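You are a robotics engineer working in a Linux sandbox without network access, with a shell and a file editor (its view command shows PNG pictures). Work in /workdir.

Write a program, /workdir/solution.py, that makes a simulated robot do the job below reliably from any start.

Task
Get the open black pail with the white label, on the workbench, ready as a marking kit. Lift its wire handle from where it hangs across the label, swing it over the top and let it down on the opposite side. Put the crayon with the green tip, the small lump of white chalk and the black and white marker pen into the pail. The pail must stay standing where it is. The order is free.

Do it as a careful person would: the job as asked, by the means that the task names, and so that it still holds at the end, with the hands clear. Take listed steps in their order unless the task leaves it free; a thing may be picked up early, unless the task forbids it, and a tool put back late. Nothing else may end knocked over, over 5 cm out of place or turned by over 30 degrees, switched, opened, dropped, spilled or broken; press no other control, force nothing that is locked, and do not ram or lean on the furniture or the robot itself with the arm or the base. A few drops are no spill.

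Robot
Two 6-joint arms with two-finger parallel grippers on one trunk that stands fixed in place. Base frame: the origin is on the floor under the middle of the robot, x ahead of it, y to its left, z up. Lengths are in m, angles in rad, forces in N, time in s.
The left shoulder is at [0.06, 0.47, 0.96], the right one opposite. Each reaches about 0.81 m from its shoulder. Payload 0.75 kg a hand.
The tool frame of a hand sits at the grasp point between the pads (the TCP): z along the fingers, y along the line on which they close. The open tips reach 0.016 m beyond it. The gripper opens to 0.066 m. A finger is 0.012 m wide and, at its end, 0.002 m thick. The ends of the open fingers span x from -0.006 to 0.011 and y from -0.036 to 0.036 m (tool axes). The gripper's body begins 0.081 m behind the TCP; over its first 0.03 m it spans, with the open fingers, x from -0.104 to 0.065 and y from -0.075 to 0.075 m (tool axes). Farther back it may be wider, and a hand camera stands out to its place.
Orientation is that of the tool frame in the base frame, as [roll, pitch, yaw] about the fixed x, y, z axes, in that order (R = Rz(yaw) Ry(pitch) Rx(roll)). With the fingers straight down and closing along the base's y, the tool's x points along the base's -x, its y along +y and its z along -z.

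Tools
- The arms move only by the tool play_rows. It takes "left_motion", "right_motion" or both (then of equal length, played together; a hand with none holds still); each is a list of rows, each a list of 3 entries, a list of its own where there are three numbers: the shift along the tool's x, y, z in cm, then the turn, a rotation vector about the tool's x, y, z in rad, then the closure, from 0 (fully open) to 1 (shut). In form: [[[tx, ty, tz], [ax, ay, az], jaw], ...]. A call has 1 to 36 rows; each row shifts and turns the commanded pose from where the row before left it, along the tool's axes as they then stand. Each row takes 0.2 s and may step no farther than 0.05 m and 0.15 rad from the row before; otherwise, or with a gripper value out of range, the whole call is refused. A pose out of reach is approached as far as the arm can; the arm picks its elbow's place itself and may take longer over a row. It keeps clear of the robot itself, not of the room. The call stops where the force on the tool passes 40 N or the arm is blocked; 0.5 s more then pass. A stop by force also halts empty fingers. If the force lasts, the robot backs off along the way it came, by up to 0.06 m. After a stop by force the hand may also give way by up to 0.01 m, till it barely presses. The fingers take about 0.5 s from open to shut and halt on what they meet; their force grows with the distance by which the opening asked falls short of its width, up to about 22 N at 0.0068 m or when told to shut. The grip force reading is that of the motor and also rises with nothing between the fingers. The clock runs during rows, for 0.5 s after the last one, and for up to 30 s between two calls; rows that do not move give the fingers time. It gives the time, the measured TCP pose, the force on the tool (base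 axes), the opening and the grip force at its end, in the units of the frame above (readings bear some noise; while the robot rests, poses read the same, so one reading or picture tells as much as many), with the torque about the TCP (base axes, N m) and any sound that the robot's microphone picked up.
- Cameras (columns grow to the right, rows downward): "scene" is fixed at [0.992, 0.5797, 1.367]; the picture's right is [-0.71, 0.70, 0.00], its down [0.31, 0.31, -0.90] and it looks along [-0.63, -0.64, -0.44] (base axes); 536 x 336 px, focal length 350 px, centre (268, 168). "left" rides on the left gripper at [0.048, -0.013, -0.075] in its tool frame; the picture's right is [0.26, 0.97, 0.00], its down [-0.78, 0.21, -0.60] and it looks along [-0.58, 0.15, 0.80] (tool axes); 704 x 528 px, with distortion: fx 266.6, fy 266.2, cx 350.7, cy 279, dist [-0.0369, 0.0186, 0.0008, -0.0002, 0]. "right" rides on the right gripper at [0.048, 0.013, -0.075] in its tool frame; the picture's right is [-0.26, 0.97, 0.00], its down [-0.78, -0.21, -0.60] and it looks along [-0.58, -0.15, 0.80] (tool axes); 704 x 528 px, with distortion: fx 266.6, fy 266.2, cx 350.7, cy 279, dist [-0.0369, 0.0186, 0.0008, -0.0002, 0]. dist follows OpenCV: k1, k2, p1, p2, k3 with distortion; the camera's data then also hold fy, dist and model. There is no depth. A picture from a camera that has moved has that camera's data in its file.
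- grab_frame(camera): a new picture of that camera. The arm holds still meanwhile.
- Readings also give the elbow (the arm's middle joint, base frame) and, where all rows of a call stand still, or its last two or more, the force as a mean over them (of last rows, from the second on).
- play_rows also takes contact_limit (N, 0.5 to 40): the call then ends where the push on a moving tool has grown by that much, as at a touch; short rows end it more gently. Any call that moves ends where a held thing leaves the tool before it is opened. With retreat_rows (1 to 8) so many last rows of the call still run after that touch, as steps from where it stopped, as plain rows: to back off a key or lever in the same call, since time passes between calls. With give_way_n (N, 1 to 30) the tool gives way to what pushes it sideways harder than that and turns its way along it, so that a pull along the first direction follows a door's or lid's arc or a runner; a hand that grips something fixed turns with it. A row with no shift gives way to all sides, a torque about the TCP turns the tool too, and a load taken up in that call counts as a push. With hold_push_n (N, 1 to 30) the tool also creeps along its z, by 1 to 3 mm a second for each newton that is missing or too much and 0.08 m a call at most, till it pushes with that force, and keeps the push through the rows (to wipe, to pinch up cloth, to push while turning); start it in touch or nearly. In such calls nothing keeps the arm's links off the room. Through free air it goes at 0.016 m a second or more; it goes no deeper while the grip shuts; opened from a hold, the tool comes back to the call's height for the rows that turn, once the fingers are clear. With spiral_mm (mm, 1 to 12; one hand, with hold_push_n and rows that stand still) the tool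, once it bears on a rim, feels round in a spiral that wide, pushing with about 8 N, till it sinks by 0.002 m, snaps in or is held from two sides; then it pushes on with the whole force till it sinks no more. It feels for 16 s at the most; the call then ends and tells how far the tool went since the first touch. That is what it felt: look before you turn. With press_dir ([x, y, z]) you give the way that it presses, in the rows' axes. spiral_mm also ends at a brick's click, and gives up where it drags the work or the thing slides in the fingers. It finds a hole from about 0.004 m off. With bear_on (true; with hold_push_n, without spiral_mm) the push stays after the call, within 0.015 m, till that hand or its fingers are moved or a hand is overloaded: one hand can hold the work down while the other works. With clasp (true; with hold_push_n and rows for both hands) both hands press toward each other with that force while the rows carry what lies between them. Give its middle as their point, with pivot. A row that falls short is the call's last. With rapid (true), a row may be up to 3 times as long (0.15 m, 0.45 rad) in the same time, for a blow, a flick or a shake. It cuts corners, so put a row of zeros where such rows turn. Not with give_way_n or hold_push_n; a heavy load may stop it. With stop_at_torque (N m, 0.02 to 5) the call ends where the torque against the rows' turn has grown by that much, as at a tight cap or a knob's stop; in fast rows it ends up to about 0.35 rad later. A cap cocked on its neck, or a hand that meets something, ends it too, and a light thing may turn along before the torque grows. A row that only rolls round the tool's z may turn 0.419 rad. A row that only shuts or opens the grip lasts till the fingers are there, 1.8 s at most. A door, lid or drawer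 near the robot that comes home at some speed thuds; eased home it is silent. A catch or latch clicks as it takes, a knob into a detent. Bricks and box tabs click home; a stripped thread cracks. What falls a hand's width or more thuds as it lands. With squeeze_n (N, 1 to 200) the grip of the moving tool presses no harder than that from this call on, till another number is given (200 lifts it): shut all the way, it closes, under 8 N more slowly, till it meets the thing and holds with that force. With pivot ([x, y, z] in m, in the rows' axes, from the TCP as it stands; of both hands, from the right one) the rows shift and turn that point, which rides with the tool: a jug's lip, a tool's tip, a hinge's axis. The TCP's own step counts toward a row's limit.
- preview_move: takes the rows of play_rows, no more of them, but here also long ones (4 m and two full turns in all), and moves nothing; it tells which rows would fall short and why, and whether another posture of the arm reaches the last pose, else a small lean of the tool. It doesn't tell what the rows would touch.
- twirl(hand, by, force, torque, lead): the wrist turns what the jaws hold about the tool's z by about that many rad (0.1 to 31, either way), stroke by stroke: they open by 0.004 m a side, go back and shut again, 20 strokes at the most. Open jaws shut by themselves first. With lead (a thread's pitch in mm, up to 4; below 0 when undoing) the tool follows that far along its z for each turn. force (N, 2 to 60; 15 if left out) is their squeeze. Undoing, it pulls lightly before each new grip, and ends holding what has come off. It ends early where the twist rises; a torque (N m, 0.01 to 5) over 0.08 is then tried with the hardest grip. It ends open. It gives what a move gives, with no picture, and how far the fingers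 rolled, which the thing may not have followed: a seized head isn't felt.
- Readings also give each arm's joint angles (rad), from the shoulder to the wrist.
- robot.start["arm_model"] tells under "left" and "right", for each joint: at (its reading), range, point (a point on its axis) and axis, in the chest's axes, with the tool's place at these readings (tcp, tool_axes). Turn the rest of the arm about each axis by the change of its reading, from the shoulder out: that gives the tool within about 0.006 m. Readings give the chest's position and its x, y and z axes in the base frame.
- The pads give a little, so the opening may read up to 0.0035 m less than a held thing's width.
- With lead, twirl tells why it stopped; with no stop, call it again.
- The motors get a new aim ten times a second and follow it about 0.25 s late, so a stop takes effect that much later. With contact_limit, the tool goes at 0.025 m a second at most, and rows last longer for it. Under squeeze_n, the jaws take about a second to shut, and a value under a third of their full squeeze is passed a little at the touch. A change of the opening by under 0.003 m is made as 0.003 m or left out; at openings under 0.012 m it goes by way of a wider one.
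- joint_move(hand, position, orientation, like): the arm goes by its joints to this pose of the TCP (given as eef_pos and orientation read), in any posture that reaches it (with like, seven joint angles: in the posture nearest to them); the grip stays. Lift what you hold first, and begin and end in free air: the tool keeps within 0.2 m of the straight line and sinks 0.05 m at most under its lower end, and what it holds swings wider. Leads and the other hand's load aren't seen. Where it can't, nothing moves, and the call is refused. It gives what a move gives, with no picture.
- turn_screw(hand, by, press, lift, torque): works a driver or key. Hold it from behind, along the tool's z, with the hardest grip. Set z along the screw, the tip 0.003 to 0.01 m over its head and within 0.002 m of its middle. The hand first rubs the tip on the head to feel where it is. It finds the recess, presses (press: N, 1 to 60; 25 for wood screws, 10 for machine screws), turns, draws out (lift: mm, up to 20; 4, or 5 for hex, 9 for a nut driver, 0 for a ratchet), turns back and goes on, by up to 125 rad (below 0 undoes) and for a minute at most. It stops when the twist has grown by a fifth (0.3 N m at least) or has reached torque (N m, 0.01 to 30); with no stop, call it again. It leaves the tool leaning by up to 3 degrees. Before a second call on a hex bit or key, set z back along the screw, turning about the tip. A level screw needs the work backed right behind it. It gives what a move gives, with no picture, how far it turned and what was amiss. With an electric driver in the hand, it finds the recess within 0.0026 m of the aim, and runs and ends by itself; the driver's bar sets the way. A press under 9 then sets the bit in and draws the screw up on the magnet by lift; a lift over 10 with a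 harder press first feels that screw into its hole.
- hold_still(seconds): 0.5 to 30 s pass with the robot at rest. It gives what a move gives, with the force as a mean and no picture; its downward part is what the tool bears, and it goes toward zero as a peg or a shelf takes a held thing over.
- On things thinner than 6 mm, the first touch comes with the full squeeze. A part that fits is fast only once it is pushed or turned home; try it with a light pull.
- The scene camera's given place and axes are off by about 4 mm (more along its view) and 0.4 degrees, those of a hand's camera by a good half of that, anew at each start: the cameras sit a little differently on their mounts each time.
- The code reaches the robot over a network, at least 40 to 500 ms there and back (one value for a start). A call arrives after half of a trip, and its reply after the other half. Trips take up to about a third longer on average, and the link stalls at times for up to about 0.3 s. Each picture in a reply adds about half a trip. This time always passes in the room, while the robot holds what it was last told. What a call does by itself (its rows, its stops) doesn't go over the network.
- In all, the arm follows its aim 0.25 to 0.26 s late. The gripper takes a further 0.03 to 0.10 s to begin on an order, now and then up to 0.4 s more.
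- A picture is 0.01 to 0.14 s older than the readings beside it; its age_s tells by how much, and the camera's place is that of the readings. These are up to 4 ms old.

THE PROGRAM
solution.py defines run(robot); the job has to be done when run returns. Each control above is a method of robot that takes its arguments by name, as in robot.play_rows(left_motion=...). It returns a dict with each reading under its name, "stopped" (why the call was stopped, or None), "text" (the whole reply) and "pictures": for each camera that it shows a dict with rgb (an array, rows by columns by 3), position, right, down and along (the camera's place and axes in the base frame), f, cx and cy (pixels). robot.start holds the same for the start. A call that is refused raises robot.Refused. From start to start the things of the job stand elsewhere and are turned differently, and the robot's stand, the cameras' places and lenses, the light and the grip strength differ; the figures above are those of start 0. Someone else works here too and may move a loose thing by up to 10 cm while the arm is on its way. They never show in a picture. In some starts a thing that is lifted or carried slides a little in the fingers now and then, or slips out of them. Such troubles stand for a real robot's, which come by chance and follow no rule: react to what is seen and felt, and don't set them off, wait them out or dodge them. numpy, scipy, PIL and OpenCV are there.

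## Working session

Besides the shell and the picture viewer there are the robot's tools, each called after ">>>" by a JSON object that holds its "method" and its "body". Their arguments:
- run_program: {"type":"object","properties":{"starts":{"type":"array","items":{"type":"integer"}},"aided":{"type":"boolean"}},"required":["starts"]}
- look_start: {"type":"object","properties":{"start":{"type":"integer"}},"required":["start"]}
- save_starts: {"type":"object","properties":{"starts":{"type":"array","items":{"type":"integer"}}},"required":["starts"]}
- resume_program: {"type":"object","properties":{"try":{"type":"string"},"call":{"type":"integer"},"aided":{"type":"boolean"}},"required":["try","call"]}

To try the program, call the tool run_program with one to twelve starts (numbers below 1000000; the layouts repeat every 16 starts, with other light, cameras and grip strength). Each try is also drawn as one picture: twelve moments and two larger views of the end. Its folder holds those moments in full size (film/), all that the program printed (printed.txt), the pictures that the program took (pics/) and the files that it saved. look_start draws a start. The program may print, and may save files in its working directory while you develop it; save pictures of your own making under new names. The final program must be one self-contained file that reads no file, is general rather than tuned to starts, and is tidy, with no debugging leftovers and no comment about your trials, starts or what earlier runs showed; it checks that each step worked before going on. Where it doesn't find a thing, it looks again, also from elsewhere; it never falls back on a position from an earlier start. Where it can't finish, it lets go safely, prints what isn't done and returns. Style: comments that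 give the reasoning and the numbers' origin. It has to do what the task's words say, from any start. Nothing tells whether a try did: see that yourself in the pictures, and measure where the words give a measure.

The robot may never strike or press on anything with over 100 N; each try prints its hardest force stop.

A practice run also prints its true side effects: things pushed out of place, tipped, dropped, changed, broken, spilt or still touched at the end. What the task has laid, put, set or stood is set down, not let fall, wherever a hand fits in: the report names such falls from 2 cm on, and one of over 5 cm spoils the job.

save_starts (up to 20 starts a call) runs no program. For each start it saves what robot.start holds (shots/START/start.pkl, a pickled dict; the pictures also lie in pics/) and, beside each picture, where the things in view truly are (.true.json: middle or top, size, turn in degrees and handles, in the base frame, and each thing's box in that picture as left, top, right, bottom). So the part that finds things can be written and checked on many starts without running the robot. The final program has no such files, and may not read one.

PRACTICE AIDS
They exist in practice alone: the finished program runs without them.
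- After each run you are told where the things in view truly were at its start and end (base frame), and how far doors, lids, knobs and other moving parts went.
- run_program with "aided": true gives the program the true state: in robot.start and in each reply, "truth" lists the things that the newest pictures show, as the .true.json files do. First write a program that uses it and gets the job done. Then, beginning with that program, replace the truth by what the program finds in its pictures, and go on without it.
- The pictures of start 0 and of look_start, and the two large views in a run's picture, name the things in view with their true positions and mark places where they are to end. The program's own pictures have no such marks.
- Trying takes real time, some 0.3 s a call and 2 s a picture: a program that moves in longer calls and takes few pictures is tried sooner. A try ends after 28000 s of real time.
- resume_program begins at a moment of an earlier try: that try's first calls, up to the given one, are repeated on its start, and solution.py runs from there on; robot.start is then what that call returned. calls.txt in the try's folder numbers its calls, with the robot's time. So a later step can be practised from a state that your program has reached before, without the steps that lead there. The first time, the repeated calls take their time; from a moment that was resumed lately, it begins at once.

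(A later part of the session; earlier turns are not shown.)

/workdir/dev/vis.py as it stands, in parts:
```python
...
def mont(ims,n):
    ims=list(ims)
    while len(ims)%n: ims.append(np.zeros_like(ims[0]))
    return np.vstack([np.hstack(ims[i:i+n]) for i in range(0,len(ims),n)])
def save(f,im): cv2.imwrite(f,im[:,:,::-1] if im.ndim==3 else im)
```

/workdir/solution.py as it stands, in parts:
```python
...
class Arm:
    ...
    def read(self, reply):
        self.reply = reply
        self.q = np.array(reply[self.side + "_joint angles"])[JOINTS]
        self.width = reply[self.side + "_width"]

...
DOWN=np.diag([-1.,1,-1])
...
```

```bash
cd /workdir; ls -la . dev runs
```

```text
.:
total 18576
drwxr-xr-x  7 agent agent    4096 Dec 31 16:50 .
drwxr-xr-x 22 root  root     4096 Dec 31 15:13 ..
drwxr-xr-x  2 agent agent    4096 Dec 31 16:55 dev
-rw-r--r--  1 agent agent 1234921 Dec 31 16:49 m.png
-rw-r--r--  1 agent agent 1436573 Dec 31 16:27 m2.png
-rw-r--r--  1 agent agent 4821737 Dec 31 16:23 m_left.png
-rw-r--r--  1 agent agent 4787760 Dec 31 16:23 m_right.png
-rw-r--r--  1 agent agent 4851992 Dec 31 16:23 m_scene.png
-rw-r--r--  1 agent agent 1833362 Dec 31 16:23 m_z.png
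drwxr-xr-x  2 agent agent    4096 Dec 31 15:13 pics
drwxr-xr-x 18 agent agent    4096 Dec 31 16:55 runs
drwxr-xr-x 18 agent agent    4096 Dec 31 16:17 shots
-rw-r--r--  1 agent agent    9322 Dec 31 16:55 solution.py
drwxr-xr-x  3 agent agent    4096 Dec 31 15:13 start0

dev:
total 44
drwxr-xr-x 2 agent agent 4096 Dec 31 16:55 .
drwxr-xr-x 7 agent agent 4096 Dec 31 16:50 ..
-rw-r--r-- 1 agent agent 4049 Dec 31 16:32 ba.py
-rw-r--r-- 1 agent agent 1999 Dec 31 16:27 base.py
-rw-r--r-- 1 agent agent  578 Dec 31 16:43 dbg.py
-rw-r--r-- 1 agent agent 1315 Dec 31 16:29 kin.py
-rw-r--r-- 1 agent agent 1584 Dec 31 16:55 kin2.py
-rw-r--r-- 1 agent agent 5579 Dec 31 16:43 p_motion.py
-rw-r--r-- 1 agent agent 1016 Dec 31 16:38 t1.py
-rw-r--r-- 1 agent agent 1608 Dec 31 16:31 vis.py

runs:
total 72
drwxr-xr-x 18 agent agent 4096 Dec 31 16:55 .
drwxr-xr-x  7 agent agent 4096 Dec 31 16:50 ..
drwxr-xr-x  4 agent agent 4096 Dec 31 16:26 002_start0
drwxr-xr-x  4 agent agent 4096 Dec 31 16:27 003_start0
drwxr-xr-x  4 agent agent 4096 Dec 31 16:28 004_start0
drwxr-xr-x  4 agent agent 4096 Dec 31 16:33 005_start11
drwxr-xr-x  4 agent agent 4096 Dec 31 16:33 005_start2
drwxr-xr-x  4 agent agent 4096 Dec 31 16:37 006_start0
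drwxr-xr-x  4 agent agent 4096 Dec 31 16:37 006_start5
drwxr-xr-x  4 agent agent 4096 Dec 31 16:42 007_start5
drwxr-xr-x  4 agent agent 4096 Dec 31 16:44 008_start2
drwxr-xr-x  4 agent agent 4096 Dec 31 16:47 009_start14
drwxr-xr-x  4 agent agent 4096 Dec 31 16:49 010_start14
drwxr-xr-x  4 agent agent 4096 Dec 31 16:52 011_start14
drwxr-xr-x  4 agent agent 4096 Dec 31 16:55 012_start17
drwxr-xr-x  4 agent agent 4096 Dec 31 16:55 012_start2
drwxr-xr-x  4 agent agent 4096 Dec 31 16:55 012_start22
drwxr-xr-x  4 agent agent 4096 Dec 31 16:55 012_start31
```

```bash
cd /workdir; cat solution.py
```

```text
import numpy as np
import cv2
from scipy.spatial.transform import Rotation

UP = np.array([0.0, 0.0, 1.0])
JOINTS = [0, 1, 3, 4, 5, 6]   # the third of the seven readings is a dummy
OPEN_WIDTH = 0.066


def rot(v):
    return cv2.Rodrigues(np.asarray(v, float))[0]


def rotvec(R):
    return Rotation.from_matrix(R).as_rotvec()


def unit(v):
    return v / np.linalg.norm(v)


def heading(a):
    return np.array([np.cos(a), np.sin(a), 0.0])


def between(a, b, step=0.02, turn=0.09):
    """Poses along the straight way from pose a to pose b (a left out)."""
    v = rotvec(a[1].T @ b[1])
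    n = max(1, int(np.ceil(max(np.linalg.norm(b[0] - a[0]) / step, np.linalg.norm(v) / turn))))
    return [(a[0] + (b[0] - a[0]) * i / n, a[1] @ rot(v * i / n)) for i in range(1, n + 1)]


class Arm:
    def __init__(self, robot, side):
        self.robot, self.side = robot, side
        model, chest = robot.start["arm_model"][side], np.array(robot.start["chest position"])
        self.at = np.array(model["at"])[JOINTS]
        self.limits = np.array(model["range"])[JOINTS]
        self.points = np.array(model["point"])[JOINTS] + chest
        self.axes = np.array([unit(a) for a in np.array(model["axis"])[JOINTS]])
        self.tcp0 = np.array(model["tcp"]) + chest
        self.tool0 = Rotation.from_matrix(np.array(model["tool_axes"]).T).as_matrix()
        self.shoulder = self.points[1]
        self.offsets = np.zeros(6)
        self.trim = np.zeros((2, 6))
        self.command = None
        self.jaw = 0.0
        self.read(robot.start)

    def read(self, reply):
        self.reply = reply
        self.q = np.array(reply[self.side + "_joint angles"])[JOINTS]
        self.width = reply[self.side + "_width"]

    def chain(self, q):
        R, t, points, axes = np.eye(3), np.zeros(3), [], []
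        for point, axis, angle in zip(self.points, self.axes, q - self.at):
            points.append(R @ point + t)
            axes.append(R @ axis)
            Q = rot(axis * angle)
            t, R = t + R @ (point - Q @ point), R @ Q
        return R @ self.tcp0 + t, R @ self.tool0, np.array(points), np.array(axes)

    def pose(self, q=None):
        return self.chain((self.q if q is None else q) + self.offsets)[:2]

    def solve(self, pose, seed):
        q = seed + self.offsets
        for _ in range(40):
            p, R, points, axes = self.chain(q)
            miss = np.r_[pose[0] - p, rotvec(pose[1] @ R.T)]
            if np.abs(miss).max() < 5e-5:
                return q - self.offsets
            J = np.vstack([np.cross(axes, p - points).T, axes.T])
            step = np.linalg.solve(J.T @ J + 1e-5 * np.eye(6), J.T @ miss)
            q = q + step / max(1.0, np.abs(step).max() / 0.4)
        return None

    def lag(self, q):
        p, _, points, _ = self.chain(q)
        lever = np.linalg.norm((p + points[4])[:2] / 2 - self.shoulder[:2])
        rising = np.array([-3.7, -2, -4, -9, -8, -7]) / 1000
        falling = np.array([3.7, 46 + 95 * (lever - 0.5), 23, 4, 8, 4]) / 1000
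        return np.array([rising, falling]) + self.trim

    def jump(self, q):
        """Joint move."""
        lag = self.lag(q)
        self.command = q - np.where(q > self.q, lag[0], lag[1])
        p, R = self.chain(self.command)[:2]
        self.read(self.robot.joint_move(hand=self.side, position=p.tolist(), like=np.insert(self.command, 2, 0).tolist(),
                                        orientation=Rotation.from_matrix(R).as_euler("xyz").tolist()))

    def play(self, commands, jaws, **options):
        rows, at = [], self.chain(self.command)[:2]
        for q, jaw in zip(commands, jaws):
            for p, R in between(at, self.chain(q)[:2], 0.048, 0.145):
                rows.append([(100 * at[1].T @ (p - at[0])).tolist(), rotvec(at[1].T @ R).tolist(), float(jaw)])
                at = p, R
        self.command, self.jaw = commands[-1], jaws[-1]
        for i in range(0, len(rows), 36):
            self.read(self.robot.play_rows(**{self.side + "_motion": rows[i:i + 36]}, **options))
            if self.reply["stopped"]:
                print('STOP', self.reply["stopped"])
                return False
        return True

    def track(self, qs, **options):
        qs = np.array(qs)
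        commands, lag, last = [], self.q - self.command, self.q.copy()
        way = np.zeros(6)
        for q in qs:
            band = self.lag(q)
            moved = np.abs(q - last) > 0.0015
            way = np.where(moved, np.sign(q - last), way)
            last = np.where(moved, q, last)
            new = np.where(way > 0, band[0], np.where(way < 0, band[1], lag))
            if np.abs(new - lag).max() > 0.02:
                commands.append((commands[-1] if commands else self.command) + (lag - new) * 0.9)
            lag = new
            commands.append(last - lag)
        ok = self.play(commands, [self.jaw] * len(commands), **options)
        if ok:
            seen = self.q - self.command
            for row, sign in enumerate((1, -1)):
                self.trim[row] += np.where(way == sign, np.clip(seen - lag, -0.01, 0.01) * 0.5, 0)
        return ok

    def follow(self, poses, **options):
        qs, q = [], self.q
        for pose in poses:
            q = self.solve(pose, q)
            qs.append(q)
        return self.track(qs, **options)

    def line(self, pose, step=0.02, **options):
        return self.follow(between(self.pose(), pose, step), **options)

    def grip(self, width, wait=1, **options):
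        self.play([self.command] * wait, [float(np.clip(1 - width / OPEN_WIDTH, 0, 1))] * wait, **options)
import numpy as np
from scipy.spatial.transform import Rotation
JOINTS = [0, 1, 3, 4, 5, 6]
class K2:
    def __init__(self, start, side):
        m=start['arm_model'][side]; P=np.array(m['point'])[JOINTS]+start['chest position']; at=np.array(m['at'])[JOINTS]
        self.sign=np.sign(m['axis'][0][2]); self.shoulder=P[1]
        self.upper=np.linalg.norm(P[2]-P[1]); self.fore=np.linalg.norm(P[4]-P[2]); self.hand=np.linalg.norm(np.array(m['tcp'])+start['chest position']-P[4])
        self.crank=np.arccos((P[2]-P[1])[2]/self.upper)-at[1]
        self.signs=np.array([self.sign,1,1,self.sign,1,self.sign])
    def fk(self,q):
        a=np.asarray(q)*self.signs
        eu=lambda seq,*x: Rotation.from_euler(seq,np.stack(x,-1)).as_matrix()
        A=eu('ZY',a[...,0],a[...,1]+self.crank); B=eu('ZY',a[...,0],a[...,1]+a[...,2]); R=B@eu('ZYZ',a[...,3],a[...,4],a[...,5])
        return self.shoulder+self.upper*A[...,2]+self.fore*B[...,2]+self.hand*R[...,2],R
    def ik(self,p,R):
        w=p-self.hand*R[...,2]-self.shoulder; yaw=np.arctan2(w[...,1],w[...,0]); r=np.hypot(w[...,0],w[...,1])
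        bend=np.arccos(np.clip(((w**2).sum(-1)-self.upper**2-self.fore**2)/(2*self.upper*self.fore),-1,1))
        q1=np.arctan2(r,w[...,2])-np.arctan2(self.fore*np.sin(bend),self.upper+self.fore*np.cos(bend))-self.crank; q2=bend+self.crank
        W=np.swapaxes(Rotation.from_euler('ZY',np.stack([yaw,q1+q2],-1)).as_matrix(),-1,-2)@R
        return np.stack([yaw,q1,q2,np.arctan2(W[...,1,2],W[...,0,2]),np.arccos(np.clip(W[...,2,2],-1,1)),np.arctan2(W[...,2,1],-W[...,2,0])],-1)*self.signs
import pickle
LOG=[]
np.set_printoptions(suppress=True,linewidth=200,precision=3)
OUT=open('out.txt','w')
def say(*a): print(*a,file=OUT,flush=True)
def snap(arm,tag='',cam=None):
    cam=cam or arm.side
    f=arm.robot.grab_frame(camera=cam)
    LOG.append(dict(tag=tag,cam=cam,pic=f['pictures'][cam],r={k:v for k,v in arm.reply.items() if k not in('pictures',)},truth=f.get('truth')))
    return {t['name']:t for t in f.get('truth',[])}
def dump(): pickle.dump(LOG,open('log.pkl','wb'))
def frame(z,y):
    z=unit(z); y=unit(y-z*(y@z)); return np.array([np.cross(y,z),y,z]).T
DOWN=np.diag([-1.,1,-1])
def ori(az,tilt,yaw,side=0): return Rotation.from_euler('ZYXZ',[az,-tilt,side,yaw-az],degrees=True).as_matrix()@DOWN
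def run(robot):
  try:
    LOG.append(dict(tag='start',start=robot.start)); T={t['name']:t for t in robot.start['truth']}
    c=np.array(T['primer pail']['centre']); rng=np.random.default_rng(int(c[0]*1e3+c[1]*1e6)%1000)
    arms=[Arm(robot,'left'),Arm(robot,'right')]; home=np.array([0.,-0.3,1.6,0,1.6,0])
    for A in arms: A.jump(home); A.grip(0,3)
    for A,sg in zip(arms,(1,-1)):
        k=K2(robot.start,A.side)
        def to(q):
            n=int(np.ceil(max(np.abs(q-A.q).max()/0.12,np.linalg.norm(k.fk(q)[0]-k.fk(A.q)[0])/0.04)))+1; A.track(np.linspace(A.q,q,n+1)[1:])
        for p,az,t,yaw in [((.33,.38,1.17),0,15,10),((.36,.12,1.17),-30,15,-15),((.46,.13,1.10),-40,22,-80),((.50,.27,1.04),-25,20,55),((.42,.30,1.03),-25,35,-25)]:
            to(k.ik(np.array(p)*[1,sg,1],ori(az*sg,t,yaw*sg))); snap(A,'survey')
        # low views with mixed postures, clear of the pail
        ym=c[1]+sg*0.27
        for n in range(5):
            while 1:
                p=np.array([c[0]+rng.uniform(-.04,.06),ym+sg*rng.uniform(0,.1),rng.uniform(.88,.93)]); az=np.degrees(np.arctan2(p[1]-.47*sg,p[0]-.06))
                t=rng.uniform(0,45); R=ori(az,t,az+rng.uniform(-100,100),rng.uniform(-30,30)); q=k.ik(p,R)
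                if q[2]>0.8 and q[4]>0.3 and R[2,2]<-.68: break
            if n==0: to(k.ik(np.r_[p[:2],1.0]-[.04,0,0],R))
            to(q); snap(A,'low')
        q=A.q.copy(); q[1]-=0.5; to(q); to(home)
  finally: dump()
```

```bash
cd /workdir; cat dev/vis.py dev/ba.py
```

```text
import numpy as np,cv2,pickle
from scipy.spatial.transform import Rotation as Rot
def cam(pic):
    R=Rot.from_matrix(np.array([pic['right'],pic['down'],pic['along']]).T).as_matrix()
    K=np.array([[pic['f'],0,pic['cx']],[0,pic.get('fy',pic['f']),pic['cy']],[0,0,1.]])
    return np.array(pic['position'],float),R,K,np.array(pic.get('dist',np.zeros(5)),float)
def proj(c,X):
    p,R,K,D=c; Y=(np.atleast_2d(X)-p)@R; x=Y[:,:2]/np.maximum(Y[:,2:],1e-3); r2=(x**2).sum(1,keepdims=True)
    xd=x*(1+D[0]*r2+D[1]*r2**2)+np.c_[2*D[2]*x[:,0]*x[:,1]+D[3]*(r2[:,0]+2*x[:,0]**2),D[2]*(r2[:,0]+2*x[:,1]**2)+2*D[3]*x[:,0]*x[:,1]]
    return xd*[K[0,0],K[1,1]]+K[:2,2]
def rays(c,uv):
    p,R,K,D=c; x=cv2.undistortPoints(np.asarray(uv,float).reshape(-1,1,2),K,D).reshape(-1,2)
    return np.c_[x,np.ones(len(x))]@R.T
def onplane(c,uv,z):
    d=rays(c,uv); return c[0]+d*((z-c[0][2])/d[:,2:])
def circ(c,r,z,n=90):
    t=np.linspace(0,2*np.pi,n); return np.c_[c[0]+r*np.cos(t),c[1]+r*np.sin(t),np.full(n,z)]
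def poly(im,uv,col,s=1):
    cv2.polylines(im,[np.clip(np.round(((uv+.5)*s-.5)*16),-1e6,1e6).astype(np.int32)],False,col,1,cv2.LINE_AA,4)
def box(t,z=None):
    c=np.array(t['centre']);a=np.radians(t['yaw']);u=np.array([np.cos(a),np.sin(a),0]);v=np.array([-u[1],u[0],0])
    return np.array([c+i*u*t['size'][0]/2+j*v*t['size'][1]/2 for i,j in[(1,1),(1,-1),(-1,-1),(-1,1),(1,1)]])
def mont(ims,n):
    ims=list(ims)
    while len(ims)%n: ims.append(np.zeros_like(ims[0]))
    return np.vstack([np.hstack(ims[i:i+n]) for i in range(0,len(ims),n)])
def save(f,im): cv2.imwrite(f,im[:,:,::-1] if im.ndim==3 else im)
import sys; sys.path.insert(0,'/workdir/dev')
from vis import *
from kin import *
from base import pose
from scipy.optimize import least_squares
from scipy.sparse import lil_matrix
np.set_printoptions(suppress=True,linewidth=200,precision=1)
X0,X1,Y0,Y1=0.25,0.95,-0.6,0.7
def ortho(c,rgb,res=0.001,z=0.8):
    xs=np.arange(X0,X1,res);ys=np.arange(Y0,Y1,res)
    G=np.stack(np.meshgrid(xs,ys,indexing='ij'),-1).reshape(-1,2); P=np.c_[G,np.full(len(G),z)]
    Y=(P-c[0])@c[1]; uv=proj(c,P); ok=(Y[:,2]>0.02)&(np.hypot(Y[:,0],Y[:,1])<1.7*Y[:,2]); uv[~ok]=-10
    uv=uv.reshape(len(xs),len(ys),2).astype(np.float32)
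    return cv2.remap(rgb,uv[...,0],uv[...,1],cv2.INTER_LINEAR),uv
def feats(c,rgb,T,res=0.001):
    o,uv=ortho(c,rgb,res)
    f=o.astype(np.float32)+1; wood=((f[...,0]>f[...,2]*1.12)&(f.sum(2)>90)).astype(np.uint8)
    wood=cv2.morphologyEx(wood,cv2.MORPH_CLOSE,np.ones((7,7),np.uint8)); wood=cv2.erode(wood,np.ones((9,9),np.uint8))
    g=np.log(f[...,1]+5); g=cv2.GaussianBlur(g,(0,0),1)-cv2.GaussianBlur(g,(0,0),8); g=np.clip(128+g*500,0,255).astype(np.uint8)
    k,d=cv2.SIFT_create(3000,contrastThreshold=0.02).detectAndCompute(g,wood)
    P=np.array([[X0+q.pt[1]*res,Y0+q.pt[0]*res,0.8] for q in k]).reshape(-1,3)
    return P,proj(c,P),d
def adj(e,x):
    c=cam(e['pic']); p,_=pose(e['r'],e['cam']); Q=Rot.from_rotvec(x[3:]).as_matrix()
    return (p+x[:3]+Q@(c[0]-p),Q@c[1],c[2],c[3])
def anchors(e,T):
    c=cam(e['pic']); rgb=e['pic']['rgb'].astype(np.float32)+1; out=[]
    t=T['marking crayon']; a=np.radians(t['yaw']); 
    g=((rgb[...,1]>1.25*rgb[...,0])&(rgb[...,1]>1.25*rgb[...,2])&(rgb[...,1]>70)).astype(np.uint8)
    return out
def run(E,anch=()):
    F=[feats(cam(e['pic']),e['pic']['rgb'],None) for e in E]; M=[]
    bf=cv2.BFMatcher()
    for i in range(len(E)):
        for j in range(i):
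            if len(F[i][0])<10 or len(F[j][0])<10: continue
            mask=(np.linalg.norm(F[i][0][:,None]-F[j][0][None],axis=2)<0.09).astype(np.uint8)
            m=[a[0] for a in bf.knnMatch(F[i][2],F[j][2],2,mask) if len(a)==2 and a[0].distance<0.8*a[1].distance]
            if len(m)<12: continue
            a=np.array([q.queryIdx for q in m]);b=np.array([q.trainIdx for q in m])
            H,inl=cv2.findHomography(F[i][0][a,:2],F[j][0][b,:2],cv2.RANSAC,0.0012)
            if H is None or inl.sum()<14: continue
            inl=np.flatnonzero(inl.ravel()); inl=np.random.permutation(inl)[:60]
            M.append((i,j,F[i][1][a[inl]],F[j][1][b[inl]]))
    n=len(E)
    def res(x):
        x=x.reshape(n,6); C=[adj(e,v) for e,v in zip(E,x)]; r=[]
        for i,j,a,b in M:
            r.append((proj(C[j],onplane(C[i],a,.8))-b).ravel()/1.0); r.append((proj(C[i],onplane(C[j],b,.8))-a).ravel()/1.0)
        for i,uv,P in anch: r.append((proj(C[i],P)-uv).ravel()*2)
        r.append((x/[.02,.02,.02,.2,.2,.2]).ravel())
        return np.concatenate(r)
    s=least_squares(res,np.zeros(n*6),loss='soft_l1',x_scale=np.tile([.01]*3+[.05]*3,n),max_nfev=25)
    cnt=np.zeros(n,int)
    for i,j,a,b in M: cnt[i]+=len(a);cnt[j]+=len(a)
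    return s.x.reshape(n,6),cnt,np.median(np.abs(s.fun))
if __name__=='__main__':
    L=pickle.load(open(sys.argv[1]+'/log.pkl','rb')); E=[e for e in L if e.get('cam') in('left','right')]
    x,cnt,r=run(E); print('res',r)
    k={h:Kin(L[0]['start'],h) for h in('left','right')}
    for e,v,c in zip(E,x,cnt):
        q=np.array(e['r'][e['cam']+'_joint angles'])[IDX]; p,R,J=k[e['cam']].fk(q,True)
        print(e['cam'][0],c,'dp',v[:3]*1000,'dr',np.degrees(v[3:]),'tool',np.degrees(R.T@v[3:]),'dq',np.degrees(np.linalg.solve(J,v)),'q',np.degrees(q).round())
    pickle.dump(x,open(sys.argv[1]+'/ba.pkl','wb'))
    acc=0;w=0
    for e,v in zip(E,x):
        o,_=ortho(adj(e,v),e['pic']['rgb']); f=o.astype(np.float32); m=((f[...,0]>f[...,2]*1.0)&(f.sum(2)>120))[...,None]; acc=acc+f*m; w=w+m
    o=(acc/np.maximum(w,1)).astype(np.uint8)
    for t in L[0]['start']['truth']:
        if 'size' in t: b=box(t); poly(o,np.c_[(b[:,1]-Y0)*1000,(b[:,0]-X0)*1000],(255,0,0))
    save('m.png',o)
```

View /workdir/start0/pics/000_scene.png

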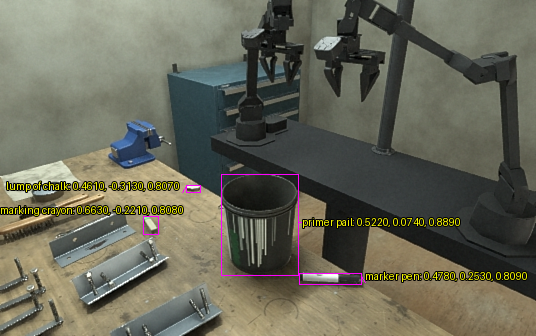

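```bash
cd /workdir; python3 - <<'E'
s=open('solution.py').read()
s=s.replace("Rotation.from_euler('ZYXZ',[az,-tilt,side,yaw-az],degrees=True).as_matrix()@DOWN","(Rotation.from_euler('ZYX',[az,-tilt,side],degrees=True)*Rotation.from_euler('Z',yaw-az,degrees=True)).as_matrix()@DOWN")
open('solution.py','w').write(s)
E
cat shots/0/pics/*scene.true.json 2>/dev/null | head -c 3500; ls shots/0 shots/0/pics; python3 -c "import cv2,scipy,numpy,sys;print(cv2.__version__,scipy.__version__,numpy.__version__,sys.version)"
```

```text
{"time_s": 0.0, "things": [{"name": "wire handle of the pail", "centre": [0.494, 0.018, 0.919], "moves": "turns", "axis": [-0.89, 0.45, 0.0], "pivot": [0.522, 0.074, 0.949], "now": -0.0, "shut_open": [0.0, 170.0]}, {"name": "marking crayon", "centre": [0.663, -0.221, 0.808], "size": [0.076, 0.019, 0.016], "yaw": 81.0, "tilt": 0, "foot_top_z": [0.8, 0.816], "box": [143, 216, 158, 234]}, {"name": "primer pail", "centre": [0.522, 0.074, 0.889], "size": [0.17, 0.166, 0.178], "yaw": 90.0, "tilt": 0, "foot_top_z": [0.8, 0.978], "box": [221, 174, 298, 275]}, {"name": "lump of chalk", "centre": [0.461, -0.313, 0.807], "size": [0.046, 0.025, 0.014], "yaw": -55.0, "tilt": 0, "foot_top_z": [0.8, 0.814], "box": [186, 185, 200, 192]}, {"name": "marker pen", "centre": [0.478, 0.253, 0.809], "size": [0.135, 0.02, 0.018], "yaw": 131.0, "tilt": 0, "foot_top_z": [0.8, 0.818], "box": [299, 273, 361, 284]}]}shots/0:
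pics
start.pkl

shots/0/pics:
000_left.json
000_left.png
000_left.true.json
000_right.json
000_right.png
000_right.true.json
000_scene.json
000_scene.png
000_scene.true.json
4.12.0 1.16.1 2.3.5 3.13.15 (main, Aug  5 2026, 12:25:43) [GCC 15.3.0]
```

>>> {"method": "run_program", "body": {"starts": [2], "aided": true}}

```text
start 2: the program ran to its end; ended at 97 s after 50 calls; force stops 0; side effects: none; picture: runs/013_start2/film.png
truly, at the start (base frame, m): wire handle of the pail middle [0.412, 0.022, 0.919], turned to -0.0 degrees (shut 0.0, open 170.0); marking crayon middle [0.532, -0.122, 0.808], turned 1.0 degrees; primer pail middle [0.47, 0.045, 0.889], turned 48.0 degrees; lump of chalk middle [0.504, -0.181, 0.807], turned -137.0 degrees; marker pen middle [0.54, 0.29, 0.809], turned 8.0 degrees
truly, at the end (base frame, m): marking crayon middle [0.532, -0.122, 0.808], turned 1.0 degrees; primer pail middle [0.47, 0.045, 0.889], turned 48.0 degrees; lump of chalk middle [0.504, -0.181, 0.807], turned -137.0 degrees; marker pen middle [0.54, 0.29, 0.809], turned 8.0 degrees; vice jaw middle [0.385, -0.7, 0.87], slid to -0.0 (shut 0.0, open 0.08); vice screw bar middle [0.31, -0.7, 0.846], turned to -0.0 degrees (shut 0.0, open 200.0)
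truly, parts that move: wire handle of the pail turns from 0 (shut) to 170 (open) degrees: -0 at the start, -0 to -0 on the way, -0 at the end; vice jaw slides from 0 (shut) to 80 (open) mm: -0 at the start, -0 to -0 on the way, -0 at the end; vice screw bar turns from 0 (shut) to 200 (open) degrees: -0 at the start, -0 to -0 on the way, -0 at the end; left bench drawer slides from 0 (shut) to 330 (open) mm: 0 at the start, 0 to 0 on the way, 0 at the end; right bench drawer slides from 0 (shut) to 330 (open) mm: 0 at the start, 0 to 0 on the way, 0 at the end
```

>>> {"method": "run_program", "body": {"starts": [17,22,31,25], "aided": true}}

```text
start 17: the program ran to its end; ended at 92 s after 51 calls; force stops 0; side effects: none; picture: runs/014_start17/film.png
truly, at the start (base frame, m): wire handle of the pail middle [0.387, 0.158, 0.919], turned to -0.0 degrees (shut 0.0, open 170.0); marking crayon middle [0.565, -0.264, 0.808], turned 78.0 degrees; primer pail middle [0.444, 0.131, 0.889], turned 1.0 degrees; lump of chalk middle [0.609, -0.062, 0.807], turned -75.0 degrees; marker pen middle [0.56, 0.377, 0.809], turned 110.0 degrees
truly, at the end (base frame, m): wire handle of the pail middle [0.387, 0.158, 0.919], turned to -0.0 degrees (shut 0.0, open 170.0); marking crayon middle [0.565, -0.264, 0.808], turned 78.0 degrees; primer pail middle [0.444, 0.131, 0.889], turned 1.0 degrees; lump of chalk middle [0.609, -0.062, 0.807], turned -75.0 degrees; marker pen middle [0.56, 0.377, 0.809], turned 110.0 degrees; vice jaw middle [0.385, -0.65, 0.87], slid to -0.0 (shut 0.0, open 0.08); vice screw bar middle [0.31, -0.65, 0.846], turned to -0.0 degrees (shut 0.0, open 200.0); M8 nut middle [0.672, 0.547, 0.857], turned -7.0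 degrees
truly, parts that move: wire handle of the pail turns from 0 (shut) to 170 (open) degrees: -0 at the start, -0 to -0 on the way, -0 at the end; vice jaw slides from 0 (shut) to 80 (open) mm: -0 at the start, -0 to -0 on the way, -0 at the end; vice screw bar turns from 0 (shut) to 200 (open) degrees: -0 at the start, -0 to -0 on the way, -0 at the end; left bench drawer slides from 0 (shut) to 330 (open) mm: 0 at the start, 0 to 0 on the way, 0 at the end; right bench drawer slides from 0 (shut) to 330 (open) mm: 0 at the start, 0 to 0 on the way, 0 at the end

start 22: the program ran to its end; ended at 101 s after 50 calls; force stops 0; side effects: none; picture: runs/014_start22/film.png
truly, at the start (base frame, m): wire handle of the pail middle [0.43, 0.102, 0.919], turned to -0.0 degrees (shut 0.0, open 170.0); marking crayon middle [0.471, -0.272, 0.808], turned -99.0 degrees; primer pail middle [0.393, 0.052, 0.889], turned -100.0 degrees; lump of chalk middle [0.307, -0.156, 0.807], turned -60.0 degrees; marker pen middle [0.369, 0.348, 0.809], turned -118.0 degrees; M8 nut middle [0.576, -0.087, 0.857], turned 4.0 degrees; M8 nut middle [0.576, 0.317, 0.857], turned 8.0 degrees
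truly, at the end (base frame, m): wire handle of the pail middle [0.43, 0.102, 0.919], turned to -0.0 degrees (shut 0.0, open 170.0); marking crayon middle [0.471, -0.272, 0.808], turned -99.0 degrees; primer pail middle [0.393, 0.052, 0.889], turned -100.0 degrees; lump of chalk middle [0.307, -0.156, 0.807], turned -60.0 degrees; marker pen middle [0.43, 0.376, 0.809], turned -116.0 degrees; vice jaw middle [0.285, -0.7, 0.87], slid to -0.0 (shut 0.0, open 0.08); short strap of the bolted bracket middle [0.638, 0.491, 0.826], turned -7.0 degrees; bolted bracket middle [0.647, 0.494, 0.832], turned -7.0 degrees; long strap of the bolted bracket middle [0.645, 0.498, 0.832], turned -7.0 degrees
truly, parts that move: wire handle of the pail turns from 0 (shut) to 170 (open) degrees: -0 at the start, -0 to -0 on the way, -0 at the end; vice jaw slides from 0 (shut) to 80 (open) mm: -0 at the start, -0 to -0 on the way, -0 at the end; vice screw bar turns from 0 (shut) to 200 (open) degrees: -0 at the start, -0 to -0 on the way, -0 at the end; left bench drawer slides from 0 (shut) to 330 (open) mm: 0 at the start, 0 to 0 on the way, 0 at the end; right bench drawer slides from 0 (shut) to 330 (open) mm: 0 at the start, 0 to 0 on the way, 0 at the end

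start 31: the program ran to its end; ended at 96 s after 50 calls; force stops 0; side effects: none; picture: runs/014_start31/film.png
truly, at the start (base frame, m): wire handle of the pail middle [0.47, 0.1, 0.919], turned to -0.0 degrees (shut 0.0, open 170.0); marking crayon middle [0.554, -0.215, 0.808], turned -168.0 degrees; primer pail middle [0.528, 0.076, 0.889], turned 4.0 degrees; lump of chalk middle [0.5, -0.319, 0.807], turned 57.0 degrees; marker pen middle [0.558, 0.2, 0.809], turned -171.0 degrees
truly, at the end (base frame, m): wire handle of the pail middle [0.47, 0.1, 0.919], turned to -0.0 degrees (shut 0.0, open 170.0); marking crayon middle [0.554, -0.215, 0.808], turned -168.0 degrees; primer pail middle [0.528, 0.076, 0.889], turned 4.0 degrees; lump of chalk middle [0.5, -0.319, 0.807], turned 57.0 degrees; marker pen middle [0.558, 0.2, 0.809], turned -171.0 degrees; vice jaw middle [0.385, -0.7, 0.87], slid to -0.0 (shut 0.0, open 0.08); vice screw bar middle [0.31, -0.7, 0.846], turned to -0.0 degrees (shut 0.0, open 200.0)
truly, parts that move: wire handle of the pail turns from 0 (shut) to 170 (open) degrees: -0 at the start, -0 to -0 on the way, -0 at the end; vice jaw slides from 0 (shut) to 80 (open) mm: -0 at the start, -0 to -0 on the way, -0 at the end; vice screw bar turns from 0 (shut) to 200 (open) degrees: -0 at the start, -0 to -0 on the way, -0 at the end; left bench drawer slides from 0 (shut) to 330 (open) mm: 0 at the start, 0 to 0 on the way, 0 at the end; right bench drawer slides from 0 (shut) to 330 (open) mm: 0 at the start, 0 to 0 on the way, 0 at the end

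start 25: the program ran to its end; ended at 108 s after 50 calls; force stops 0; side effects: none; picture: runs/014_start25/film.png
truly, at the start (base frame, m): wire handle of the pail middle [0.531, 0.016, 0.919], turned to -0.0 degrees (shut 0.0, open 170.0); marking crayon middle [0.56, -0.292, 0.808], turned 121.0 degrees; primer pail middle [0.501, -0.039, 0.889], turned -92.0 degrees; lump of chalk middle [0.496, -0.17, 0.807], turned -17.0 degrees; marker pen middle [0.539, 0.149, 0.809], turned -91.0 degrees
truly, at the end (base frame, m): wire handle of the pail middle [0.531, 0.016, 0.919], turned to -0.0 degrees (shut 0.0, open 170.0); marking crayon middle [0.56, -0.292, 0.808], turned 121.0 degrees; primer pail middle [0.501, -0.039, 0.889], turned -92.0 degrees; lump of chalk middle [0.496, -0.17, 0.807], turned -17.0 degrees; marker pen middle [0.539, 0.149, 0.809], turned -91.0 degrees; vice jaw middle [0.385, -0.7, 0.87], slid to -0.0 (shut 0.0, open 0.08); vice screw bar middle [0.31, -0.7, 0.846], turned to -0.0 degrees (shut 0.0, open 200.0)
truly, parts that move: wire handle of the pail turns from 0 (shut) to 170 (open) degrees: -0 at the start, -0 to -0 on the way, -0 at the end; vice jaw slides from 0 (shut) to 80 (open) mm: -0 at the start, -0 to -0 on the way, -0 at the end; vice screw bar turns from 0 (shut) to 200 (open) degrees: -0 at the start, -0 to -0 on the way, -0 at the end; left bench drawer slides from 0 (shut) to 330 (open) mm: 0 at the start, 0 to 0 on the way, 0 at the end; right bench drawer slides from 0 (shut) to 330 (open) mm: 0 at the start, 0 to 0 on the way, 0 at the end
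```

```bash
cd /workdir; python3 - <<'E'
import sys; sys.path.insert(0,'dev')
from vis import *
L=pickle.load(open('runs/013_start2/log.pkl','rb'))
E=[e for e in L if e.get('cam')]
save('m.png',mont([cv2.resize(e['pic']['rgb'],None,fx=.55,fy=.55,interpolation=cv2.INTER_AREA) for e in E],5))
E
```

```text
(no output)
```

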